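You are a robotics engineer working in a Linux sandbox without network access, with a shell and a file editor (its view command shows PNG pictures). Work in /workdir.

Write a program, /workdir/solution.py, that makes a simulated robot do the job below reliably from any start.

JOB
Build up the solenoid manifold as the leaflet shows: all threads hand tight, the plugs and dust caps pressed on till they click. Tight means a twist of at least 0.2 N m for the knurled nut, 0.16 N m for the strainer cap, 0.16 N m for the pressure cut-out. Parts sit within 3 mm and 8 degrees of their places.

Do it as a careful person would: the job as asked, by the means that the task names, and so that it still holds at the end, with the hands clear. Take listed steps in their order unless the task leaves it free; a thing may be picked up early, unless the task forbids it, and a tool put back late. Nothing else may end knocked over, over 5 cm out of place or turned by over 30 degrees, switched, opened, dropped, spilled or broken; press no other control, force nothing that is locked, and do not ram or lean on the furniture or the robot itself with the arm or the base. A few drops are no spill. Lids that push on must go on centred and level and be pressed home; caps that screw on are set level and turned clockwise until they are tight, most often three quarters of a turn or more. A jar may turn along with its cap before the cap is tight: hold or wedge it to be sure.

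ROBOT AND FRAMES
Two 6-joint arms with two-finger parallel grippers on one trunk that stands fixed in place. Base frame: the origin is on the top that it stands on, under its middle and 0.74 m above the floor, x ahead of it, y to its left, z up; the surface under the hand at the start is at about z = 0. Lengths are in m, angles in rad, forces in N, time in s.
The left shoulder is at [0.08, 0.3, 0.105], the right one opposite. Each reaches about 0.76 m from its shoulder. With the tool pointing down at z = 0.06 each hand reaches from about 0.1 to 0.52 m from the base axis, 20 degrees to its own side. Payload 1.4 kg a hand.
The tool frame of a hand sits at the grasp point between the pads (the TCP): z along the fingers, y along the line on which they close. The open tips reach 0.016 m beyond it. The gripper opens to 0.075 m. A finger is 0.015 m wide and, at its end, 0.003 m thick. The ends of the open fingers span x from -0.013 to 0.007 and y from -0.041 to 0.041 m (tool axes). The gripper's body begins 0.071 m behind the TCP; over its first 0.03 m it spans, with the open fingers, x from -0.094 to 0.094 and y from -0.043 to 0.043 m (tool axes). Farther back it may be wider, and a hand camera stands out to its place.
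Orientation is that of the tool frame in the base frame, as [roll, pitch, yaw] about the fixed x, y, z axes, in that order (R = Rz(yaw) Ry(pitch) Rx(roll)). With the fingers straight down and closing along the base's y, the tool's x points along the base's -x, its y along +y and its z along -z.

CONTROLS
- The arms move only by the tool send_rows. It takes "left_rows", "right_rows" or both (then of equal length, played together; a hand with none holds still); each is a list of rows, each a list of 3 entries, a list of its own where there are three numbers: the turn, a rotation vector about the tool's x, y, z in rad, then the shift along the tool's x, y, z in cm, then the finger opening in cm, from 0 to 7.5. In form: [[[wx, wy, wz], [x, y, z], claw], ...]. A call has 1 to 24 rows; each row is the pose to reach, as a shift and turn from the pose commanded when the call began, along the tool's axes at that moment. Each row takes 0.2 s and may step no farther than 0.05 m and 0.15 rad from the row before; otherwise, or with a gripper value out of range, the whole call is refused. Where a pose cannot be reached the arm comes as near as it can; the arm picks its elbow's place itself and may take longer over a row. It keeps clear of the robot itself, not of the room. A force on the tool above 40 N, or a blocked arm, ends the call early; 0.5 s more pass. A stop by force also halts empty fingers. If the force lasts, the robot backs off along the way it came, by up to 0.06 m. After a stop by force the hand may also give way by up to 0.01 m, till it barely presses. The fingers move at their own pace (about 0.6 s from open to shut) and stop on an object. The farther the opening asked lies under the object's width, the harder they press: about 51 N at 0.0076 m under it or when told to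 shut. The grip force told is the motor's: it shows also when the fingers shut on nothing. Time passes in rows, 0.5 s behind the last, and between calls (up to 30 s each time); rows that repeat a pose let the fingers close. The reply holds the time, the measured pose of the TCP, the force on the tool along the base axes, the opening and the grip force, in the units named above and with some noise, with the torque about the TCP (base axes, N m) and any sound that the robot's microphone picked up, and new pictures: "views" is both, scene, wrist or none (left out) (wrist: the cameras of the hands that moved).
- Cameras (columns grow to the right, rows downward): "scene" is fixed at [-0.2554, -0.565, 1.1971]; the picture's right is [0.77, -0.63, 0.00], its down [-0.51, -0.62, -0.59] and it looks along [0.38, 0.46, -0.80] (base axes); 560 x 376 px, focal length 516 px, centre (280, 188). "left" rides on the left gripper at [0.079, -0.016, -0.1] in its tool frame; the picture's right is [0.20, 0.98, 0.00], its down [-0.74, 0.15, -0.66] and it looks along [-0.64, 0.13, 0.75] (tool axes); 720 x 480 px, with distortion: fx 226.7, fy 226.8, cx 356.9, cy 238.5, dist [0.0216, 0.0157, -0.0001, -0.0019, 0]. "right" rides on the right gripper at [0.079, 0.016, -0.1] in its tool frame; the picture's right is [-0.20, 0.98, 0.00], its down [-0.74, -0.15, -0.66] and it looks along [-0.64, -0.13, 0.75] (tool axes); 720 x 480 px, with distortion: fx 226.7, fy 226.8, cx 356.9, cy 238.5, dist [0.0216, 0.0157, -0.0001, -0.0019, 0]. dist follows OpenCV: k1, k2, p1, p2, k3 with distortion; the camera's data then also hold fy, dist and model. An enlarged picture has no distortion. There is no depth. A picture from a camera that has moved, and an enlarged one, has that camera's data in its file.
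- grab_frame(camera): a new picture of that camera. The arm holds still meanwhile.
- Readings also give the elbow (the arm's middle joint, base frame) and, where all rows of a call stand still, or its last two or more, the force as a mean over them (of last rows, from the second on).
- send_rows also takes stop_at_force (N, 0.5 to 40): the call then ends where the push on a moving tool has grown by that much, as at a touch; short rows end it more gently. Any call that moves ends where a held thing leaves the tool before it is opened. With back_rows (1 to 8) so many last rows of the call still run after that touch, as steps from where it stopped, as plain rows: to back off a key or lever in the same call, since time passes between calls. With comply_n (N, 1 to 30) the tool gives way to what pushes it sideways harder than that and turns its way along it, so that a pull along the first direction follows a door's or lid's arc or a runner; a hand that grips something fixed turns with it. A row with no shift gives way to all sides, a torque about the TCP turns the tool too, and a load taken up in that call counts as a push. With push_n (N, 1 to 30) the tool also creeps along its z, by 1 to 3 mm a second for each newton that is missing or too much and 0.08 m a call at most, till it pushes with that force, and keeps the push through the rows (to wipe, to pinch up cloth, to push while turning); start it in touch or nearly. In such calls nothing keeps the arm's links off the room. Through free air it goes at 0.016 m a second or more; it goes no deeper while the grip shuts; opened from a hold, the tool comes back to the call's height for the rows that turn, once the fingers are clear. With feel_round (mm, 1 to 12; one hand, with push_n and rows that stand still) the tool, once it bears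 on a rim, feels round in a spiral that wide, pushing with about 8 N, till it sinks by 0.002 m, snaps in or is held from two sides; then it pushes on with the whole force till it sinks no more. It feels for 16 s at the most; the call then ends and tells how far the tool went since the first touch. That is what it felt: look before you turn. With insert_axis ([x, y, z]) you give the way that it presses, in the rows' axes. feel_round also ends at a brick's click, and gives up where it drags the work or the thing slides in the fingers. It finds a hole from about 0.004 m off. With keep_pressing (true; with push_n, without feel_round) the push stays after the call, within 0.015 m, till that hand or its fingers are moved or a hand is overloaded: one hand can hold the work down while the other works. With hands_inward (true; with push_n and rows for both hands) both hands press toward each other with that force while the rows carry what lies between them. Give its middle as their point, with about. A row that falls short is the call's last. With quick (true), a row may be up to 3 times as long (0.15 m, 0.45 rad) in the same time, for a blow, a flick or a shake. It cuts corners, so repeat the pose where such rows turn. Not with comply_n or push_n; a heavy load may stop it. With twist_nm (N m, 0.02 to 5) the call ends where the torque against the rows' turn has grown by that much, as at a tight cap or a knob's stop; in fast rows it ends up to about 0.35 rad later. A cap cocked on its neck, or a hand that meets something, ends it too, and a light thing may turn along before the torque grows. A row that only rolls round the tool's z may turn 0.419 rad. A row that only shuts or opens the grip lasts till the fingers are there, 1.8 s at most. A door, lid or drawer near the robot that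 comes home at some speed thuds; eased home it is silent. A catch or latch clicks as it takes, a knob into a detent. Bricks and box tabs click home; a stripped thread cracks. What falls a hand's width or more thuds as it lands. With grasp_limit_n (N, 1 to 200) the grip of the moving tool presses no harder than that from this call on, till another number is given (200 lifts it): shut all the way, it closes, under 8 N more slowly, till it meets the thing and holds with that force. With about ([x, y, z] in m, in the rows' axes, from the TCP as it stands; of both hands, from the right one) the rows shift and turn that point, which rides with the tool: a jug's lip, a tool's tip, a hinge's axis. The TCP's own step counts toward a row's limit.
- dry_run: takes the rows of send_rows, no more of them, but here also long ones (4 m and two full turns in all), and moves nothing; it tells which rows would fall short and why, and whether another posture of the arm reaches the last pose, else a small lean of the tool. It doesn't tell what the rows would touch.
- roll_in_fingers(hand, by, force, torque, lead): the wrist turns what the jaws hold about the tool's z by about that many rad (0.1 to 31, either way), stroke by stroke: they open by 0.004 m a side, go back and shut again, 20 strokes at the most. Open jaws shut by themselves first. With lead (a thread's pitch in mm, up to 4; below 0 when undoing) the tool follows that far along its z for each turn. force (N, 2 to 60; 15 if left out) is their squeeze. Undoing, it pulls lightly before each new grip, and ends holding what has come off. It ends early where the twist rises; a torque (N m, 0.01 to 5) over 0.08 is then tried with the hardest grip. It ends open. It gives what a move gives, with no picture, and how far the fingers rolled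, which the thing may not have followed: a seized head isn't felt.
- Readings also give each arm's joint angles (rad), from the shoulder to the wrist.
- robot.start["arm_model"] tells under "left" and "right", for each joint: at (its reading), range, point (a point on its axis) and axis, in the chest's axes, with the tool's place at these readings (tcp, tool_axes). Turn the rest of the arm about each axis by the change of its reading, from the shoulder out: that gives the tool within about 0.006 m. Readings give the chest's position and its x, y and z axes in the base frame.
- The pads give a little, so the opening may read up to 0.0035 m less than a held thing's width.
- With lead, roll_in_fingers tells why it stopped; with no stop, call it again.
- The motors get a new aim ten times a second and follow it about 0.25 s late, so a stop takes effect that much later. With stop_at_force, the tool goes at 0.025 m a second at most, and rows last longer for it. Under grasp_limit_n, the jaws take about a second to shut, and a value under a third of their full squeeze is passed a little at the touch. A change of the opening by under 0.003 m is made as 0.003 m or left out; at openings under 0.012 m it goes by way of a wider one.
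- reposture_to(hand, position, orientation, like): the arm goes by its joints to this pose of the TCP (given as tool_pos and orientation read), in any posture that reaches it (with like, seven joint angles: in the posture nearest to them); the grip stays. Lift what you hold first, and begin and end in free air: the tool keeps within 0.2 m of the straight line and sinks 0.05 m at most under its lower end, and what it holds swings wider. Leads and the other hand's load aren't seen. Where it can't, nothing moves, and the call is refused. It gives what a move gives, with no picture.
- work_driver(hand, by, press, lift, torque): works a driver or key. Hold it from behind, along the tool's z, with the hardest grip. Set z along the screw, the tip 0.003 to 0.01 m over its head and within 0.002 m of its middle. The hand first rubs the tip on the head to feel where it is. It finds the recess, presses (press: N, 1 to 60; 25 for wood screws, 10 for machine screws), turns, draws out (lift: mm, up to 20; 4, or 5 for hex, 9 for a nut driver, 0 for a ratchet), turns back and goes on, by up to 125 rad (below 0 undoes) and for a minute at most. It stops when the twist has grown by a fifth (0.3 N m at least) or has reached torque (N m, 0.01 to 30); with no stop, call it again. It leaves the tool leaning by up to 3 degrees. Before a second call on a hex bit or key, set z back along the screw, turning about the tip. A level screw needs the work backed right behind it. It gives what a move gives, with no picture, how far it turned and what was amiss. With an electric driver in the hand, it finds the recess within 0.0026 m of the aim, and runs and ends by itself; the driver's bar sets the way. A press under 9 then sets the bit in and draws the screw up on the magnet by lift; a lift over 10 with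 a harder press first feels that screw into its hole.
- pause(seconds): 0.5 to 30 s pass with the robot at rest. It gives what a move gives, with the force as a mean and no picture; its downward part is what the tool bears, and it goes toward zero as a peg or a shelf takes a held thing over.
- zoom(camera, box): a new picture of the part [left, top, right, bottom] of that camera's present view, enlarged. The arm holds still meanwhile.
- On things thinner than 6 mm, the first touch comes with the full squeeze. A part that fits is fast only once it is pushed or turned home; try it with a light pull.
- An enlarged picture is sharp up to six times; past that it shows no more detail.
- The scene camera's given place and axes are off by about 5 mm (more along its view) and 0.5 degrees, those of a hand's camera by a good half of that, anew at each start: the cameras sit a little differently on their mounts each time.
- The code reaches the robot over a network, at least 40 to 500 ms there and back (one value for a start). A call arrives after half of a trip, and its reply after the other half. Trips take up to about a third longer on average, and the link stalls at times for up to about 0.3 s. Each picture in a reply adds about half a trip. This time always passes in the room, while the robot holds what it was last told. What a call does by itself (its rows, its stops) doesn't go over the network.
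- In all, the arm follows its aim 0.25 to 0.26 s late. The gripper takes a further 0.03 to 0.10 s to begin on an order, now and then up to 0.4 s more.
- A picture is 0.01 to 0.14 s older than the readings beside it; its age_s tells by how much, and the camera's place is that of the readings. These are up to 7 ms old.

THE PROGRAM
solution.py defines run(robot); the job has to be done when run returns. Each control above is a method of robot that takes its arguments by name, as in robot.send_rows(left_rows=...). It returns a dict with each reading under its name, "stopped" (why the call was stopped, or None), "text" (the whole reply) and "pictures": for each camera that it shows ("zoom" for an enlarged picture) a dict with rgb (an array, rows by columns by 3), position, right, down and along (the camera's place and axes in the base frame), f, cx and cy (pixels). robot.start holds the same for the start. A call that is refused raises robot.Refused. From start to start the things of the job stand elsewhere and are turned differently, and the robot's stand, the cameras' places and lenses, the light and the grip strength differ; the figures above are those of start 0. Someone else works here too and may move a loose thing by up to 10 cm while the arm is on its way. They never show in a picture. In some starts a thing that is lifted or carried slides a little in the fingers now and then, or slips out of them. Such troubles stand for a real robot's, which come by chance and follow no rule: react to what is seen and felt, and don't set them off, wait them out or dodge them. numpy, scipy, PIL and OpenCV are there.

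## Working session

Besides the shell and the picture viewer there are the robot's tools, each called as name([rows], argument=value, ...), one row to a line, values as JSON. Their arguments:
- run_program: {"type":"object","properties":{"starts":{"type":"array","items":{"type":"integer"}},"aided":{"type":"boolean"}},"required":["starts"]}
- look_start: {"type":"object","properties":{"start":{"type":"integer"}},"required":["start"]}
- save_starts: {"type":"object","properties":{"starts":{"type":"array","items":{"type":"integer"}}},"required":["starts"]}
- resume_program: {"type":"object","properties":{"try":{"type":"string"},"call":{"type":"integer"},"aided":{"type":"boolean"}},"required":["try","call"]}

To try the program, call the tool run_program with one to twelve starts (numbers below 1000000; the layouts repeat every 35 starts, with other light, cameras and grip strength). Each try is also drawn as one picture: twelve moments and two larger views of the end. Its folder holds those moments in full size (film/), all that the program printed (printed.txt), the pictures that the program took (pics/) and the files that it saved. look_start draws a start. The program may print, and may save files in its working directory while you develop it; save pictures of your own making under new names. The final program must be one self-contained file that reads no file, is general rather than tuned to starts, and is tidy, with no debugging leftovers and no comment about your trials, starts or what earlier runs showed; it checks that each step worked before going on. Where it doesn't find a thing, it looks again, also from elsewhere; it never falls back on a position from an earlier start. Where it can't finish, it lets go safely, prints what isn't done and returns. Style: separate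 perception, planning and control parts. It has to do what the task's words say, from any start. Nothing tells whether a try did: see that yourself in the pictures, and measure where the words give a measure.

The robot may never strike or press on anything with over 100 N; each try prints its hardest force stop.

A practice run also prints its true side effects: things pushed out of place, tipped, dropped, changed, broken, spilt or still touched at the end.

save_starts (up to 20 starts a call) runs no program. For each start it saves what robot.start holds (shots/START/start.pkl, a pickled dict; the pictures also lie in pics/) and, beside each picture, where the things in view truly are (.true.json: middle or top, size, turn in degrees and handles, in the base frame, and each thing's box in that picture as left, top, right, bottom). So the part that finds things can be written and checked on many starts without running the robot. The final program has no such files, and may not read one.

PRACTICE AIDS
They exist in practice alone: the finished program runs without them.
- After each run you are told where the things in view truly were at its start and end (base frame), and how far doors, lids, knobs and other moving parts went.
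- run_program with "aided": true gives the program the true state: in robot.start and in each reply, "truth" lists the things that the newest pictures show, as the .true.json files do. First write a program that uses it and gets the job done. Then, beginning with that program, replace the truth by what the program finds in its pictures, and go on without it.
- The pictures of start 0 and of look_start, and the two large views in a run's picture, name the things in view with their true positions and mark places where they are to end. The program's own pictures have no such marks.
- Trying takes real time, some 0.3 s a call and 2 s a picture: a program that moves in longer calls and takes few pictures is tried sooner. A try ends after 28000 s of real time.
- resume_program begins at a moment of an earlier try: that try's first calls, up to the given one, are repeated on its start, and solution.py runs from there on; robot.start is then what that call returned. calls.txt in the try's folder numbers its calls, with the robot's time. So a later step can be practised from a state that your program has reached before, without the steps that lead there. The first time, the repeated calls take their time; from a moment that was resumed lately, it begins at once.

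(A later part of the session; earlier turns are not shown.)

```bash
cd /workdir && cat src/c_kinematics.py src/d_vision.py src/e_belief.py
```

```text
# =====================================================================================================================
# Kinematics
# =====================================================================================================================

REAL_JOINTS = [0, 1, 3, 4, 5, 6]
UPRIGHT = np.array([0, 0, 0, 0, np.pi / 2, 0])


class Chain:
    """One arm's joints: a turntable, three parallel pitch joints, a yaw joint and a roll joint."""

    def __init__(self, model, chest):
        self.limits = np.array(model["range"])[REAL_JOINTS]
        self.at = np.array(model["at"])[REAL_JOINTS]
        self.points = np.array(model["point"])[REAL_JOINTS] + chest
        self.axes = unit(np.array(model["axis"])[REAL_JOINTS])
        self.tool = pose(model["tcp"] + chest, Rotation.from_matrix(np.transpose(model["tool_axes"])).as_matrix())
        links = self.links(UPRIGHT[None])[0]
        self.points = np.array([apply(link, point) for link, point in zip(links, self.points)])
        self.axes = np.round([link[:3, :3] @ axis for link, axis in zip(links, self.axes)])
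        self.tool = pose((links[5] @ self.tool)[:3, 3])
        self.at, self.base = UPRIGHT, self.points[0, :2]
        self.wrist = np.array([self.points[5, 0], self.base[1], self.points[4, 2]])

    def links(self, joints):
        """For each row of joint angles, how each of the six links has moved from the model's posture."""
        moved, result = np.eye(4), []
        for point, axis, angle in zip(self.points, self.axes, (joints - self.at).T):
            cross = np.cross(np.eye(3), axis)
            step = np.tile(np.eye(4), (len(joints), 1, 1))
            step[:, :3, :3] += np.sin(angle)[:, None, None] * cross + (1 - np.cos(angle))[:, None, None] * (cross @ cross)
            step[:, :3, 3] = point - step[:, :3, :3] @ point
            moved = moved @ step
            result.append(moved)
        return np.stack(result, 1)

    def forward(self, joints):
        tools = self.links(np.atleast_2d(joints))[:, 5] @ self.tool
        return tools if np.ndim(joints) == 2 else tools[0]

    def lines(self, joints):
        """A point on each joint's axis, the axes, and the tool's pose."""
        links = self.links(joints[None])[0]
        points = np.einsum("kij,kj->ki", links[:, :3, :3], self.points) + links[:, :3, 3]
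        return points, np.einsum("kij,kj->ki", links[:, :3, :3], self.axes), links[5] @ self.tool

    def jacobian(self, joints):
        points, axes, tool = self.lines(joints)
        return np.r_[np.cross(axes, tool[:3, 3] - points).T, axes.T]

    def inverse(self, tools):
        """The elbow-up joint angles for each tool pose, and the least room (rad) that they leave to any limit."""
        tools = np.reshape(tools, (-1, 4, 4))
        turn = tools[:, :3, :3]
        wrist = tools[:, :3, 3] + turn @ (self.wrist - self.tool[:3, 3]) - np.r_[self.base, 0]
        bearing = np.arctan2(wrist[:, 1], wrist[:, 0])
        local = Rotation.from_rotvec(-bearing[:, None] * Z).as_matrix() @ turn
        pitch = np.arctan2(local[:, 0, 2], local[:, 2, 2])
        pitch = (pitch + np.pi / 2) % (2 * np.pi) - np.pi / 2
        yaw, roll = -np.arcsin(np.clip(local[:, 1, 2], -1, 1)), np.arctan2(local[:, 1, 0], local[:, 1, 1])
        flat = self.points[:, 2] + 1j * (self.points[:, 0] - self.base[0])
        upper, fore, hand = flat[2] - flat[1], flat[3] - flat[2], self.wrist[2] - flat[3].real
        span = wrist[:, 2] + 1j * np.hypot(wrist[:, 0], wrist[:, 1]) - hand * np.exp(1j * pitch) - flat[1]
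        cosine = (abs(span) ** 2 - abs(upper) ** 2 - abs(fore) ** 2) / (2 * abs(upper) * abs(fore))
        bend = np.arccos(np.clip(cosine, -1, 1))
        elbow = bend - np.angle(fore / upper)
        shoulder = np.angle(span / (upper + fore * np.exp(1j * elbow)))
        joints = UPRIGHT + np.c_[bearing, shoulder, elbow, pitch - shoulder - elbow, yaw, roll] * self.axes.sum(1)
        return joints, np.minimum(self.room(joints), np.where(cosine < 1, bend - 0.35, -1))

    def room(self, joints):
        return np.minimum(joints - self.limits[:, 0], self.limits[:, 1] - joints).min(-1)

    def joints_at(self, tool):
        return self.inverse(tool)[0][0]


def tool_reading(reply, side):
    return pose(reply[side + "_tool_pos"], Rotation.from_euler("xyz", reply[side + "_orientation"]).as_matrix())
# =====================================================================================================================
# Perception, one picture at a time: colours, rendering, and fitting a known shape to what is seen
# =====================================================================================================================


def colour_features(rgb):
    logs = np.log(rgb.astype(np.float32) + 8)
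    return np.stack([logs[..., 0] - logs[..., 1], logs[..., 2] - logs[..., 1], logs.mean(-1)], -1)


@functools.cache
def colour_table():
    """For a grid of colours relative to the bench's wood, how plausible each class is, from 0 to 1."""
    grid = np.stack(np.meshgrid(*[np.linspace(-2, 2, 81)] * 3, indexing="ij"), -1).astype(np.float32)
    density = np.zeros((ANY, *grid.shape[:3]), np.float32)
    for colour, modes in COLOUR_MODES.items():
        for share, mean, spread in modes:
            density[colour] += share / np.prod(spread) * (1 + (((grid - mean) / spread) ** 2).sum(-1) / 8) ** -5.5
    plausible = np.minimum(1, 1.5 * np.sqrt(density / np.maximum(density.max(0), 1e-3)))
    return np.concatenate([plausible, np.ones((1, *grid.shape[:3]), np.float32)])


class View:
    """A picture without distortion, with its camera's pose and the parts of the robot that hide some of it."""

    def __init__(self, picture):
        self.rgb, self.f, self.centre = picture["rgb"], picture["f"], np.array([picture["cx"], picture["cy"]]) - 0.5
        axes = np.array([picture["right"], picture["down"], picture["along"]]).T
        self.camera = pose(picture["position"], Rotation.from_matrix(axes).as_matrix())
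        self.size = np.array(self.rgb.shape[1::-1])
        self.tone = cv2.GaussianBlur(self.rgb.astype(np.float32), (0, 0), 0.7)
        self.robot, self.wood = [], np.array([0.24, -0.38, 4.9])

    @property
    def eye(self):
        return self.camera[:3, 3]

    def weigh_wood(self, bodies, guess):
        """Takes the colour of the bare bench, against which all others are judged, from where no body hides it."""
        pixels = np.stack(np.meshgrid(*[np.linspace(8, size - 8, 30) for size in self.size]), -1).reshape(-1, 2)
        rays = self.rays(pixels)
        bare = (cast([*bodies, *self.robot], self.eye, rays)[1] == WOOD) & (rays[:, 2] < -0.1)
        features, self.wood = colour_features(self.tone[self.index(pixels[bare])]), guess
        for spread in (0.14, 0.1, 0.06, 0.04):
            weights = np.exp(-0.5 * (((features - self.wood) / [spread, 1.5 * spread, 0.4]) ** 2).sum(1))
            self.wood = (weights @ features + guess) / (weights.sum() + 1)

    def plausible(self):
        """Classes by rows by columns: how well each pixel's colour suits each class."""
        cells = np.clip(np.rint((colour_features(self.tone) - self.wood + 2) * 20), 0, 80).astype(int)
        return colour_table()[:, cells[..., 0], cells[..., 1], cells[..., 2]]

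    def project(self, points):
        local = apply(inv(self.camera), points)
        return self.f * local[..., :2] / np.maximum(local[..., 2:], 1e-3) + self.centre

    def scale(self, point):
        """Pixels to the metre at a point."""
        return self.f / max(apply(inv(self.camera), point)[2], 0.03)

    def rays(self, pixels):
        flat = (np.reshape(pixels, (-1, 2)) - self.centre) / self.f
        return unit(np.c_[flat, np.ones(len(flat))]) @ self.camera[:3, :3].T

    def on_plane(self, pixels, height):
        rays = self.rays(pixels)
        return self.eye + rays * (height - self.eye[2]) / np.minimum(rays[:, 2:], -1e-3)

    def inside(self, pixels, margin=3):
        return ((pixels >= margin) & (pixels < self.size - 1 - margin)).all(-1)

    def index(self, pixels):
        cells = np.clip(np.rint(pixels), 0, self.size - 1).astype(int)
        return cells[..., 1], cells[..., 0]

    def suits(self, colours, pixels):
        return self.plausible[(colours, *self.index(pixels))]


def cast(bodies, eye, rays, blank=WOOD):
    """For each unit ray the distance, the colour class and the normal of the nearest surface."""
    depth, colour, normal = np.full(len(rays), 9.0), np.full(len(rays), blank), np.zeros((len(rays), 3))
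    for body in bodies:
        toward = body.middle - eye
        along = rays @ toward
        near = np.flatnonzero(toward @ toward - np.maximum(along, 0) ** 2 < body.shape.radius ** 2)
        local_eye, local_rays = apply(inv(body.frame), eye), rays[near] @ body.frame[:3, :3]
        for solid in body.shape.solids if len(near) else ():
            which, far, face = solid.hit(local_eye, local_rays)
            nearer = far < depth[near[which]]
            which = near[which[nearer]]
            depth[which], colour[which] = far[nearer], solid.colour
            normal[which] = solid.normals[face[nearer]] @ body.frame[:3, :3].T
    return depth, colour, normal


class Outline:
    """Points along the edges of a body that should show in a view, with the colours on their two sides."""

    def __init__(self, view, body, others, most=600):
        local_eye = apply(inv(body.frame), view.eye)
        ends = np.concatenate([solid.corners[solid.edges[solid.outline(local_eye)]]
                               for solid in body.shape.solids if solid.sharp])
        ends = ends[(apply(inv(view.camera) @ body.frame, ends)[..., 2] > 0.02).all(1)]
        tips = view.project(apply(body.frame, ends))
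        seen = ((tips.max(1) > 0) & (tips.min(1) < view.size)).all(1)
        ends, tips = ends[seen], tips[seen]
        lengths = np.linalg.norm(tips[:, 1] - tips[:, 0], axis=1)
        marks = np.arange(1, lengths.sum(), np.clip(lengths.sum() / (4 * most), 3, 8))
        edge = np.searchsorted(np.cumsum(lengths), marks)
        share = (np.cumsum(lengths)[edge] - marks) / lengths[edge]
        points = ends[edge, 1] + share[:, None] * (ends[edge, 0] - ends[edge, 1])
        pixels = view.project(apply(body.frame, points))
        across = unit(tips[edge, 1] - tips[edge, 0]) @ [[0, 1], [-1, 0]]
        rays = view.rays([pixels, pixels - 1.5 * across, pixels + 1.5 * across])
        depth, colour, normal = (a.reshape(3, len(points), *a.shape[1:])
                                 for a in cast([body, *others, *view.robot], view.eye, rays))
        folded = ((normal[1] * normal[2]).sum(1) < 0.85) & (colour[1] != DARK)
        shown = (view.inside(pixels, 5) & (depth[0] > np.linalg.norm(points - local_eye, axis=1) - 0.6 * MM)
                 & ((colour[1] != colour[2]) | folded))
        self.view, self.points, self.across, self.colours = view, points[shown], across[shown], colour[1:, shown]
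        self.pixels = pixels[shown]

    def strength(self, shifts):
        """Points by shifts: how much the picture looks like each edge that far from where it is expected."""
        view, across = self.view, self.across[:, None]
        pixels = self.pixels[:, None] + shifts
        before, after = (sum(cv2.remap(view.tone, (pixels + side * across + k * across @ [[0, 1], [-1, 0]])
                                       .astype(np.float32), None, cv2.INTER_LINEAR, borderMode=cv2.BORDER_REPLICATE)
                             for k in (-0.8, 0.8)) for side in (-1, 1))
        step = (after - before) / ((after + before) / 2 + 50)
        mean = step.mean(2)
        contrast = np.sqrt(mean ** 2 + 3 * ((step - mean[..., None]) ** 2).sum(2))
        suited = [0.25 + 0.75 * view.suits(colour[:, None], pixels + side * across)
                  for colour, side in zip(self.colours, (-2.5, 2.5))]
        return contrast, suited[0] * suited[1]

    def best_shift(self, reach):
        """The shift of the whole outline in the picture that suits it best, and how well."""
        steps = np.linspace(-reach, reach, 2 * int(min(reach / 2, 14)) + 1)
        shifts = np.stack(np.meshgrid(steps, steps), -1).reshape(-1, 2)
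        contrast, suited = self.strength(shifts)
        merit = (np.minimum(contrast / 0.15, 1) * suited).mean(0) * (1 - 0.1 * ((shifts / reach) ** 2).sum(1))
        return shifts[merit.argmax()], merit.max()

    def offsets(self, reach):
        """How far across each point the real edge lies, and how sure that is."""
        steps = np.arange(-reach - 1, reach + 2)
        contrast, suited = self.strength(steps[:, None] * self.across[:, None])
        left, middle, right = contrast[:, :-2], contrast[:, 1:-1], contrast[:, 2:]
        offset = steps[1:-1] + np.clip(0.5 * (right - left) / (2 * middle - right - left + 1e-9), -0.5, 0.5)
        peak = ((middle >= left) & (middle > right)) * suited[:, 1:-1]
        best = (peak * np.minimum(middle, 0.4) ** 0.7 * np.exp(-(offset / reach) ** 2)).argmax(1)
        rows = np.arange(len(best))
        return offset[rows, best], (np.minimum(1, middle / 0.15) * peak)[rows, best]

    def gradient(self, frame):
        """How far each point moves across its edge in the picture for a step of the body's frame."""
        view, world = self.view, apply(frame, self.points)
        local = apply(inv(view.camera), world)
        slope = np.c_[self.across, -(self.across * local[:, :2]).sum(1) / local[:, 2]] * view.f / local[:, 2:]
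        slope = slope @ view.camera[:3, :3].T
        return np.c_[slope, np.cross(world - frame[:3, 3], slope)]


Fit = collections.namedtuple("Fit", "frame quality information count")


def fit(view, body, others, spread, reach, start=None):
    """The pose that suits a body's edges best, given the covariance of its present one and a search width (px)."""
    prior, frame = np.linalg.inv(spread), body.frame if start is None else start
    result = Fit(frame, 0.0, np.zeros((6, 6)), 0)
    for width in ([reach] if reach > 6 else []) + [6, 4, 3, 3]:
        outline = Outline(view, Body(body.shape, frame), others)
        if len(outline.points) < 12:
            return result
        if width > 6:
            offset, sure = outline.across @ outline.best_shift(width)[0], np.ones(len(outline.points))
        else:
            offset, sure = outline.offsets(width)
        slope, step = outline.gradient(frame), np.zeros(6)
        worth = min(0.5, 60 / len(offset)) / max(1, width / 3) ** 2
        for _ in range(6):
            weights = worth * sure / (1 + ((offset - slope @ step) / max(1, width / 3) / (1 + 99 * (width > 6))) ** 2) ** 2
            information = slope.T @ (slope * weights[:, None])
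            step = np.linalg.solve(information + prior, slope.T @ (weights * offset) - prior @ difference(frame, body.frame))
        frame = nudged(frame, step)
        result = Fit(frame, float((sure * (np.abs(offset - slope @ step) < 1.3)).mean()), information, len(offset))
    return result


Match = collections.namedtuple("Match", "frame gain quality shown")


def match(view, shape, frames, others, reach):
    """Renders poses of a shape and slides them over the picture by up to reach (m); gives the best of each.

    The gain is the area (square mm) that the shape explains better than the other bodies and the bench do."""
    middle = apply(frames[0], shape.middle)
    cell, half = shape.radius / 17, 21
    slide, pitch = int(reach / cell) + 1, cell * view.scale(middle)
    steps = np.arange(-half - slide, half + slide + 1) * pitch
    pixels = view.project(middle) + np.stack(np.meshgrid(steps, steps), -1)
    depth, behind, _ = cast([*others, *view.robot], view.eye, view.rays(pixels))
    depth, behind = depth.reshape(pixels.shape[:2]), behind.reshape(pixels.shape[:2])
    shown = view.inside(pixels) & (depth > np.linalg.norm(middle - view.eye) - min(shape.radius, 0.03))
    suits = sum(view.suits(slice(None), pixels + pitch * np.array(corner))
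                for corner in itertools.product((-0.25, 0.25), repeat=2)) / 4
    square = np.ones((3, 3), np.uint8)
    known = np.max([suits[c] * cv2.dilate(np.uint8(behind == c), square) for c in np.unique(behind)], axis=0)
    rays = view.rays(pixels[slide:-slide, slide:-slide])
    drawn = np.array([cast([Body(shape, frame)], view.eye, rays, blank=-1)[1] for frame in frames])
    inner = drawn >= 0
    rim = np.array([cv2.dilate(np.uint8(mask).reshape(2 * half + 1, -1), square, iterations=3).ravel()
                    for mask in inner]) & ~inner

    def total(values, masks):
        windows = np.lib.stride_tricks.sliding_window_view(np.float32(values * shown), (2 * half + 1,) * 2)
        return windows.reshape(-1, masks.shape[1]) @ np.float32(masks.T)

    agreed = sum(total(suits[c], drawn == c) for c in np.unique(drawn[inner]))
    area, stray = total(1, inner), total(1 - known, rim)
    gain = (agreed - total(known, inner) - 0.5 * stray) * (cell / MM) ** 2
    quality = np.minimum(agreed / (area + 1), 1 - stray / (total(1, rim) + 1))
    matches = []
    for k, best in enumerate(gain.argmax(0)):
        centre = apply(frames[k], shape.middle)
        shift = (np.array(divmod(best, 2 * slide + 1))[::-1] - slide) * pitch
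        moved = shifted(frames[k], view.on_plane(view.project(centre) + shift, centre[2])[0] - centre)
        matches.append(Match(moved, gain[best, k], quality[best, k], area[best, k] / (inner[k].sum() + 1)))
    return sorted(matches, key=lambda found: -found.gain)
# =====================================================================================================================
# Perception over time: one Kalman filter for the errors of the arms and cameras and for the poses of all things
# =====================================================================================================================

BELIEF_SIZE = 6 * 34


class Uncertain:
    """A pose, with the slope that tells how it moves with the belief's errors."""

    def __init__(self, frame, slope=None):
        self.frame, self.slope = frame, np.zeros((6, BELIEF_SIZE)) if slope is None else slope

    def __matmul__(self, other):
        frame = self.frame @ other.frame
        return Uncertain(frame, carrying(frame[:3, 3] - self.frame[:3, 3]) @ self.slope
                         + turning(self.frame) @ other.slope)

    def inverse(self):
        return Uncertain(inv(self.frame), -turning(self.frame).T @ carrying(-self.frame[:3, 3]) @ self.slope)


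class Belief:
    """Entries of six numbers each, poses or joint vectors, with the joint covariance of their errors."""

    def __init__(self):
        self.values, self.slots, self.covariance = {}, {}, np.zeros((BELIEF_SIZE, BELIEF_SIZE))

    def put(self, key, value, spread, slope=None):
        """Sets an entry whose error is the slope times the errors so far, plus new noise."""
        slot = self.slots.setdefault(key, slice(6 * len(self.slots), 6 * len(self.slots) + 6))
        slope = np.zeros((6, BELIEF_SIZE)) if slope is None else slope
        rows = slope @ self.covariance
        self.covariance[slot], self.covariance[:, slot] = rows, rows.T
        self.covariance[slot, slot] = rows @ slope.T + spread
        self.values[key] = value

    def slope(self, key):
        return np.eye(BELIEF_SIZE)[self.slots[key]]

    def pose(self, key):
        return Uncertain(self.values[key], self.slope(key))

    def spread(self, uncertain):
        return uncertain.slope @ self.covariance @ uncertain.slope.T

    def observe(self, predict, measured, information, evidence):
        """Takes in a pose that was measured, with its information and the information vector left over at it."""
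        before, step = dict(self.values), np.zeros(BELIEF_SIZE)
        for _ in range(3):
            expected = predict()
            shared = self.covariance @ expected.slope.T
            gain = shared @ np.linalg.inv(np.eye(6) + information @ expected.slope @ shared)
            step = gain @ (information @ (difference(measured, expected.frame) + expected.slope @ step) + evidence)
            for key, slot in self.slots.items():
                self.values[key] = nudged(before[key], step[slot]) if before[key].ndim == 2 else before[key] + step[slot]
        self.covariance -= gain @ information @ shared.T
        self.covariance = (self.covariance + self.covariance.T) / 2


class ArmModel:
    """Where an arm truly is for given joint readings: offsets, gearing, sag, a displaced foot, and a local slack."""

    MIDDLE = np.array([0, 0.5, 1.2, 1.0, np.pi / 2, 0])
    MASSES = [(1, 1.5, (20, 0, 237)), (2, 1.0, (-10, 0, 490)), (3, 0.45, (-60, 0, 650)), (4, 0.4, (-40, 0, 723)),
              (5, 0.75, (-31, 0, 769))]
    SLACK = spread_of(0.6 * MM, 0.2 * DEG)

    def __init__(self, belief, side, start):
        self.belief, self.side = belief, side
        self.chain = Chain(start["arm_model"][side], np.array(start["chest position"]))
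        self.foot = pose([*self.chain.base, 0])
        self.mount = inv(tool_reading(start, side)) @ View(start["pictures"][side]).camera
        self.camera_y = round(self.mount[1, 3] / MM)
        self.last_seen = self.chain.joints_at(tool_reading(start, side))
        for name, value, spread in (
                ("offset", np.zeros(6), np.eye(6) * 0.04 ** 2), ("gearing", np.zeros(6), np.eye(6) * 0.006 ** 2),
                ("sag", np.array([0, 1, 1, 6, 6, 6]) * 1e-3, np.diag(np.array([0.01, 1, 1, 5, 5, 5]) * 1e-3) ** 2),
                ("foot", self.foot, spread_of(1.5 * MM, 0.3 * DEG)), ("slack", np.eye(4), self.SLACK),
                ("mount", self.mount, spread_of(3 * MM, 0.25 * DEG))):
            belief.put((side, name), value, spread)

    def entry(self, name):
        return self.belief.values[self.side, name]

    def weights(self, joints):
        """The torque that gravity puts on each joint, for rows of joint angles."""
        links, chain = self.chain.links(joints), self.chain
        points = np.einsum("nkij,kj->nki", links[..., :3, :3], chain.points) + links[..., :3, 3]
        axes, torques = np.einsum("nkij,kj->nki", links[..., :3, :3], chain.axes), np.zeros((len(joints), 6))
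        for link, mass, place in self.MASSES:
            arms = (links[:, link] @ self.foot @ np.r_[np.array(place) * MM, 1])[:, None, :3] - points
            torques[:, :link + 1] += 9.81 * mass * (axes[..., 1] * arms[..., 0] - axes[..., 0] * arms[..., 1])[:, :link + 1]
        return torques

    def error(self, joints):
        return (self.entry("offset") + self.entry("gearing") * (joints - self.MIDDLE)
                + self.entry("sag") * self.weights(joints))

    def links(self, joints):
        """For rows of readings, the true poses of the links about the foot, and of the tool."""
        links = self.entry("foot") @ inv(self.foot) @ self.chain.links(joints + self.error(joints))
        return links @ self.foot, links[:, 5] @ self.chain.tool @ self.entry("slack")

    def tool(self, joints):
        """The tool's true pose at a reading."""
        true = joints + self.error(joints[None])[0]
        slopes = [self.belief.slope((self.side, name)) * np.reshape(factor, (-1, 1)) for name, factor in
                  (("offset", 1), ("gearing", joints - self.MIDDLE), ("sag", self.weights(joints[None])))]
        reach = Uncertain(inv(self.foot) @ self.chain.forward(true), self.chain.jacobian(true) @ sum(slopes))
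        return self.belief.pose((self.side, "foot")) @ reach @ self.belief.pose((self.side, "slack"))

    def camera(self, joints):
        return self.tool(joints) @ self.belief.pose((self.side, "mount"))

    def inverse(self, tools):
        """The readings at which the tool truly has these poses, and the room that they leave to the limits."""
        joints, room = self.chain.inverse(self.foot @ inv(self.entry("foot")) @ tools @ inv(self.entry("slack")))
        near = np.flatnonzero(room > 0)
        joints[near] -= self.error(joints[near] - self.entry("offset"))
        room[near] = np.minimum(room[near], self.chain.room(joints[near]))
        return joints, room

    def forget_slack(self, joints):
        """The slack that was learnt in one posture holds only near it."""
        kept = np.exp(-np.linalg.norm((joints - self.last_seen) * [1, 1, 1, 1, 1, 0.5]) / 1.2)
        key, self.last_seen = (self.side, "slack"), joints
        self.belief.put(key, nudged(np.eye(4), kept * difference(self.entry("slack"), np.eye(4))),
                        (1 - kept ** 2) * self.SLACK, kept * self.belief.slope(key))
```

```bash
cd /workdir && cat src/f_world.py src/g_finder.py
```

```text
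# =====================================================================================================================
# Perception: what is known of the bench, and how pictures add to it
# =====================================================================================================================

SIDES = ("left", "right")
STOCK = [STRAINER, RED_CAP, BLUE_CAP, STRAINER_CAP, CUT_OUT, *[RING] * 3, BLUE_COIL, GREEN_COIL, RED_COIL, *[NUT] * 3,
         *[PLUG] * 3]
KINDS = list(dict.fromkeys(STOCK))


class Thing:
    """Something with a pose in the belief, relative to its parent: "bench", "manifold", a hand, or None if unknown."""

    def __init__(self, shape, kind=None):
        self.shape, self.kind, self.parent = shape, kind, None
        self.last_place = None


class World:
    """The robot's state and all things, as far as they have been found."""

    def __init__(self, start):
        self.belief = Belief()
        self.models = {side: ArmModel(self.belief, side, start) for side in SIDES}
        self.joints, self.gaps = {}, {}
        self.read(start)
        self.scene_camera = View(start["pictures"]["scene"]).camera
        self.belief.put("scene", self.scene_camera, spread_of(np.array([5, 5, 10]) * MM, 0.5 * DEG, self.scene_camera))
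        self.manifold, self.leaflet = Thing(MANIFOLD), Thing(LEAFLET)
        self.parts = [Thing(kind.shape, kind) for kind in STOCK]

    def read(self, reply):
        for side in SIDES:
            self.joints[side] = self.models[side].chain.joints_at(tool_reading(reply, side))
            self.gaps[side] = reply[side + "_grip_width"]

    def origin(self, parent):
        if parent in SIDES:
            return self.models[parent].tool(self.joints[parent])
        return self.pose(self.manifold) if parent == "manifold" else Uncertain(np.eye(4))

    def pose(self, thing):
        return self.origin(thing.parent) @ self.belief.pose(thing)

    def frame(self, thing):
        return self.pose(thing).frame

    def put(self, thing, parent, frame, spread):
        """Says where a thing is, relative to its parent."""
        thing.parent = parent
        self.belief.put(thing, frame, spread)

    def attach(self, part, side, intended):
        """Notes a grasp that was meant to hold a part at a pose in the hand; the pads centre and square it."""
        deviation = self.origin(side).inverse() @ self.pose(part) @ Uncertain(inv(intended))
        free = np.array([1, 0, 1, 0, 1, 0])
        held = Uncertain(nudged(np.eye(4), free * difference(deviation.frame, np.eye(4))),
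                         free[:, None] * deviation.slope) @ Uncertain(intended)
        part.parent = side
        self.belief.put(part, held.frame, grip_spread(held.frame, 0.7 * MM, 2 * DEG), held.slope)

    def lose(self, part):
        part.last_place, part.parent = self.frame(part)[:3, 3], None

    def held(self, side):
        return next((part for part in self.parts if part.parent == side), None)

    def missing(self):
        return [part for part in self.parts if part.parent is None]

    def standing(self, without=None):
        """The robot's parts that never move, without one side's pedestal if asked."""
        return [Body(MAST, np.eye(4)), *[Body(FOOT_PLATE, model.foot) for model in self.models.values()],
                *[Body(PEDESTAL, model.foot) for side, model in self.models.items() if side != without]]

    def arm_bodies(self, side, joints=None):
        model = self.models[side]
        links, tools = model.links((self.joints[side] if joints is None else joints)[None])
        return [*[Body(shape, links[0, link]) for link, shape in LIMB_SHAPES.items()], Body(HAND, tools[0]),
                Body(finger_shape(round(self.gaps[side] / MM, 1)), tools[0])]

    def bodies(self, without=None):
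        """How everything but the arms looks."""
        bodies = [Body(thing.shape, self.frame(thing)) for thing in (self.manifold, self.leaflet, *self.parts)
                  if thing.parent and thing is not without]
        if self.manifold.parent:
            bodies += [Body(shape, self.frame(self.manifold)) for shape in (HOLDER, BACKGROUND, FLOOR)]
        return bodies + self.standing()

    def obstacles(self, side, without=None, parked=False):
        """What an arm has to keep clear of, with the other arm where it is or where it parks."""
        bodies = [Body(part.kind.hull, self.frame(part)) for part in self.parts
                  if part.parent not in (None, side) and part is not without]
        if self.manifold.parent:
            bodies += [Body(shape, self.frame(self.manifold)) for shape in (MANIFOLD, HOLDER, BACKGROUND)]
            bodies.append(Body(LEAFLET_HULL, self.frame(self.leaflet)) if self.leaflet.parent else
                          Body(LEAFLET_ROOM, self.frame(self.manifold) @ LEAFLET_PLACE))
        return bodies + self.standing(side) + self.arm_bodies(SIDES[side == "left"], PARKED if parked else None)


def model_error(view, frame, shape):
    """The covariance of the error that an imperfect model leaves in a fit: mostly along the line of sight."""
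    offset = apply(frame, shape.middle) - frame[:3, 3]
    sight = frame[:3, 3] + offset - view.eye
    share, turn = (0.008, 0.8 * DEG) if shape.radius < 0.06 else (0.0015, 0.08 * DEG)
    across = 0.1 * MM + 0.2 / view.scale(view.eye + sight)
    return spread_of([across, across, across + share * np.linalg.norm(sight)], turn,
                     pose(turn=turn_between(Z, unit(sight))), offset)


def resting_spread(frame, kind, shift=30 * MM, turn=20 * DEG, flat=True):
    """The covariance of the pose of a part that rests on a level surface, or leans on something if not flat."""
    tilt = 0.3 * DEG if flat else 10 * DEG
    return spread_of([shift, shift, 0.3 * MM if flat else 3 * MM], [tilt, tilt, turn],
                     about=frame[:3, :3] @ kind.hull.middle)


def grip_spread(frame, shift, turn):
    """The covariance of the pose of a part in the hand, which can slide and swivel between the pads."""
    return spread_of([shift, 0.15 * MM, shift], [0.5 * DEG, turn, 0.5 * DEG], about=TIP / 2 * Z - frame[:3, 3])


def resting_frames(kind, place, rests, pace=15):
    """The poses in which a part can rest at a place."""
    return [pose(place, yaw * DEG * Z) @ rest for rest in rests
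            for yaw in ([0] if kind.turned and abs(rest[2, 2]) > 0.9 else range(0, 360, pace))]


class Eyes:
    """Takes pictures and brings what they show into the belief."""

    def __init__(self, robot, world):
        self.robot, self.world, self.belief = robot, world, world.belief
        self.lenses = {name: View(picture) for name, picture in robot.start["pictures"].items()}
        self.random = np.random.default_rng(0)

    def camera(self, name, joints=None):
        if name == "scene":
            return self.belief.pose("scene")
        return self.world.models[name].camera(self.world.joints[name] if joints is None else joints)

    def take(self, name, point=None, span=None):
        """A picture from a camera: all that it sees, or a span (m) about a point."""
        lens = self.lenses[name]
        lens.camera, centre, size = self.camera(name).frame, lens.size / 2, lens.size * 1.0
        if point is not None:
            size *= np.clip(span * lens.scale(point) / size[0], 1 / 6, 1)
            centre = np.clip(lens.project(point), size / 2, lens.size - size / 2)
        box = [float(edge) for edge in (*(centre - size / 2), *(centre + size / 2))]
        return self.adopt(name, self.robot.zoom(camera=name, box=box)["pictures"]["zoom"])

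    def adopt(self, name, picture):
        view = View(picture)
        view.name, view.joints = name, None
        if name == "scene":
            view.aim = inv(self.world.scene_camera) @ view.camera
        else:
            model = self.world.models[name]
            view.joints = self.world.joints[name]
            view.aim = inv(model.chain.forward(view.joints) @ model.mount) @ view.camera
            model.forget_slack(view.joints)
        self.refresh(view)
        view.weigh_wood(self.world.bodies(), self.lenses[name].wood)
        self.lenses[name].wood = 0.7 * self.lenses[name].wood + 0.3 * view.wood
        return view

    def viewpoint(self, view):
        return self.camera(view.name, view.joints) @ Uncertain(view.aim)

    def refresh(self, view):
        view.camera = self.viewpoint(view).frame
        view.robot = [body for side in SIDES for body in self.world.arm_bodies(side)
                      if side != view.name or body.shape not in (HAND, LIMB_SHAPES[4])]
        if view.name in SIDES:
            view.robot.append(Body(PALM, self.world.origin(view.name).frame))

    def expectation(self, view, locate):
        """A function that gives a pose as it would appear if the view's camera were where it is now thought to be."""
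        camera = Uncertain(view.camera)
        return lambda: camera @ (self.viewpoint(view).inverse() @ locate())

    def doubt(self, view, thing):
        """How far (m) from its expected place a thing may appear."""
        spread = self.belief.spread(self.expectation(view, lambda: self.world.pose(thing))())
        return 3 * np.sqrt(np.trace(spread[:3, :3]))

    def measure(self, view, shape, locate, others, least, starts=(None,), retries=0):
        """Fits a shape to the view near the pose that locate() gives, and takes that in if it fits well enough."""
        self.refresh(view)
        predict = self.expectation(view, locate)
        body = Body(shape, predict().frame)
        floor = model_error(view, body.frame, shape)
        spread = self.belief.spread(predict()) + floor
        reach = np.clip(2.5 * np.sqrt(np.trace(spread[:3, :3])) * view.scale(body.middle), 6, 50)
        fits = [fit(view, body, others, spread, reach if start is None else 10, start) for start in starts]
        while retries and max(found.quality for found in fits) < least + 0.1:
            start = nudged(body.frame, np.linalg.cholesky(spread) @ self.random.normal(size=6))
            fits.append(fit(view, body, others, spread, reach, start))
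            retries -= 1
        best = max(fits, key=lambda found: found.quality * min(found.count, 60))
        best = fit(view, body, others, spread, 6, best.frame)
        step = difference(best.frame, body.frame)
        surprise = step @ np.linalg.solve(spread, step)
        self.note(view, shape, best, step, surprise)
        if best.quality < least or best.count < 30 or surprise > 40:
            return False
        soften = np.linalg.inv(np.eye(6) + best.information @ floor)
        self.belief.observe(predict, best.frame, soften @ best.information, soften @ np.linalg.solve(spread, step))
        self.refresh(view)
        return True

    def note(self, *what):
        pass

    def measure_thing(self, view, thing, least=0.4, **options):
        return self.measure(view, thing.shape, lambda: self.world.pose(thing), self.world.bodies(thing), least, **options)

    def measure_fingers(self, view):
        """Learns how a hand's camera sits from the fingers in its picture."""
        shape, side = finger_shape(round(self.world.gaps[view.name] / MM, 1)), view.name
        self.refresh(view)
        return self.measure(view, shape, lambda: self.world.origin(side), [], 0.45, retries=5)

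    def find_manifold(self, view):
        """Looks for the manifold anywhere that it can stand before the robot."""
        matches = []
        for y in (-0.2, 0, 0.2):
            frames = [pose((0.35, y, 0), yaw * DEG * Z) for yaw in range(-120, -59, 5)]
            if view.inside(view.project(frames[0][:3, 3]), -40):
                matches += match(view, MANIFOLD, frames, self.world.bodies(), 0.13)[:2]
        for found in sorted(matches, key=lambda found: -found.gain)[:3]:
            self.world.put(self.world.manifold, "bench", found.frame, spread_of([0.03, 0.03, 0], [0, 0, 6 * DEG]))
            if self.measure_thing(view, self.world.manifold, 0.45, starts=[None, found.frame], retries=4):
                return True
            self.world.manifold.parent = None
        return False

    def find_leaflet(self, view):
        world = self.world
        world.put(world.leaflet, "manifold", LEAFLET_PLACE, spread_of([60 * MM, 15 * MM, 4 * MM], [DEG, 0, 3 * DEG]))
        frame = world.frame(world.leaflet)
        starts = [frame @ pose((x * MM, y * MM, 0)) for x in range(-90, 91, 30) for y in (-10, 10)]
        if not self.measure_thing(view, world.leaflet, 0.5, starts=starts):
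            world.leaflet.parent = None
        return world.leaflet.parent is not None
# =====================================================================================================================
# Perception: finding the parts
# =====================================================================================================================

CELL = 3 * MM
GRID = np.stack(np.meshgrid(np.arange(-0.15, 0.8, CELL), np.arange(-0.9, 0.9, CELL), indexing="ij"), -1)
GRID = np.dstack([GRID, np.full(GRID.shape[:2], 12 * MM)])

Sighting = collections.namedtuple("Sighting", "kind frame gain quality shown")


class Finder:
    """Tells which part lies where, and keeps track of how much of the bench has been looked at."""

    def __init__(self, eyes):
        self.eyes, self.world = eyes, eyes.world
        self.unseen = np.ones(GRID.shape[:2], bool)

    def restart(self):
        """Marks the whole bench as not yet looked at, except where no part can lie."""
        points = GRID.reshape(-1, 3)
        frame = self.world.frame(self.world.manifold)
        local = apply(inv(frame), points)
        free = clearances(self.world.standing(), points, np.zeros(len(points)), 0.01) > 0.005
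        self.unseen = (free & (np.abs(local[:, :2] - (0, -0.03)) < (0.65, 0.35)).all(1)).reshape(GRID.shape[:2])

    def floor_at(self, place):
        """The height of what a part at this place would rest on: the bench, the manifold's plate or the holder."""
        frame = self.world.frame(self.world.manifold)
        local = apply(inv(frame), place)
        tops = [solid.middle[2] + solid.half[2] for solid in (MANIFOLD.solids[0], HOLDER.solids[0])
                if (np.abs(local - solid.middle) < solid.half)[:2].all()]
        return max(tops, default=0.0)

    def blots(self, view):
        """Places in a view whose colour nothing known explains, each with the colours that are found there."""
        pixels = view.project(GRID)
        distance = np.linalg.norm(GRID - view.eye, axis=-1)
        inside = view.inside(pixels) & ((GRID - view.eye) @ view.camera[:3, 2] > 0.03)
        behind, depth = np.full(inside.shape, ANY), np.zeros(inside.shape)
        depth[inside], behind[inside], _ = cast([*self.world.bodies(), *view.robot], view.eye, view.rays(pixels[inside]))
        suits = np.zeros((ANY + 1, *inside.shape), np.float32)
        suits[:, inside] = view.suits(slice(None), pixels[inside])
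        known = np.max([suits[c] * cv2.dilate(np.uint8(behind == c), np.ones((3, 3))) for c in np.unique(behind)], axis=0)
        clear = inside & (depth > distance - 0.01) & (view.f / distance > 450)
        self.unseen &= ~cv2.erode(np.uint8(clear), np.ones((5, 5))).astype(bool)
        colours = sorted({kind.colour for kind in KINDS})
        maps = np.array([cv2.GaussianBlur(suits[c] * (1 - known), (0, 0), 6 * MM / CELL) for c in colours])
        strength = maps.max(0)
        peaks = np.argwhere((strength == cv2.dilate(strength, np.ones((9, 9)))) & (strength > 0.15) & (depth > distance - 0.05))
        peaks = sorted(map(tuple, peaks), key=lambda peak: -strength[peak])
        return [(GRID[peak], [c for c, level in zip(colours, maps) if level[peak] > 0.4 * strength[peak]]) for peak in peaks]

    def identify(self, view, place, kinds, reach, without=None):
        """The part that best explains the picture near a place."""
        others, sightings = self.world.bodies(without), []
        for kind in kinds:
            level = self.floor_at(place)
            for rest in kind.rests:
                centre = view.on_plane(view.project(place), level + apply(rest, kind.hull.middle)[2])[0]
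                frames = resting_frames(kind, (*centre[:2], level), [rest])
                found = match(view, kind.shape, frames, others, reach)[0]
                sightings.append(Sighting(kind, found.frame, found.gain * (1 if rest is kind.rests[0] else 0.9),
                                          found.quality, found.shown))
        return max(sightings, key=lambda found: found.gain * found.quality)

    def register(self, view, part, sighting):
        """Takes a sighting as a part's pose if the part's edges bear it out."""
        self.world.put(part, "bench", sighting.frame, resting_spread(sighting.frame, part.kind))
        if not self.eyes.measure_thing(view, part, 0.3, starts=[sighting.frame]):
            part.parent = None
        return part.parent is not None

    def detect(self, view):
        """Looks for the missing parts in a view."""
        for place, colours in self.blots(view)[:20]:
            wanted = {part.kind.colour for part in self.world.missing()}
            taken = [body.middle for body in self.world.bodies() if body.shape.radius < 0.06]
            if not wanted.intersection(colours) or any(np.linalg.norm(middle - place) < 0.015 for middle in taken):
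                continue
            found = self.identify(view, place, [kind for kind in KINDS if kind.colour in colours], 0.018)
            part = next((part for part in self.world.missing() if part.kind is found.kind), None)
            self.eyes.remark(view, place, found)
            if part and found.quality > 0.55 and found.shown > 0.5 and found.gain > 100:
                self.register(view, part, found)

    def confirm(self, view, part):
        """Finds a part on the bench again near where it is thought to be."""
        middle = apply(self.world.frame(part), part.shape.middle)
        found = self.identify(view, middle, [part.kind], np.clip(self.eyes.doubt(view, part), 0.012, 0.03), part)
        self.eyes.remark(view, middle, found)
        if found.quality < 0.5 or found.shown < 0.4 or found.gain < 80:
            return False
        return self.eyes.measure_thing(view, part, 0.45, starts=[None, found.frame]) or self.register(view, part, found)

    def confirm_held(self, view, part):
        """Measures how a part sits in the hand, also if it has slid there."""
        if self.eyes.measure_thing(view, part, 0.55):
            return True
        frame = self.world.belief.values[part]
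        self.world.put(part, part.parent, frame, grip_spread(frame, 4 * MM, 8 * DEG))
        return self.eyes.measure_thing(view, part, 0.45, retries=8)
```

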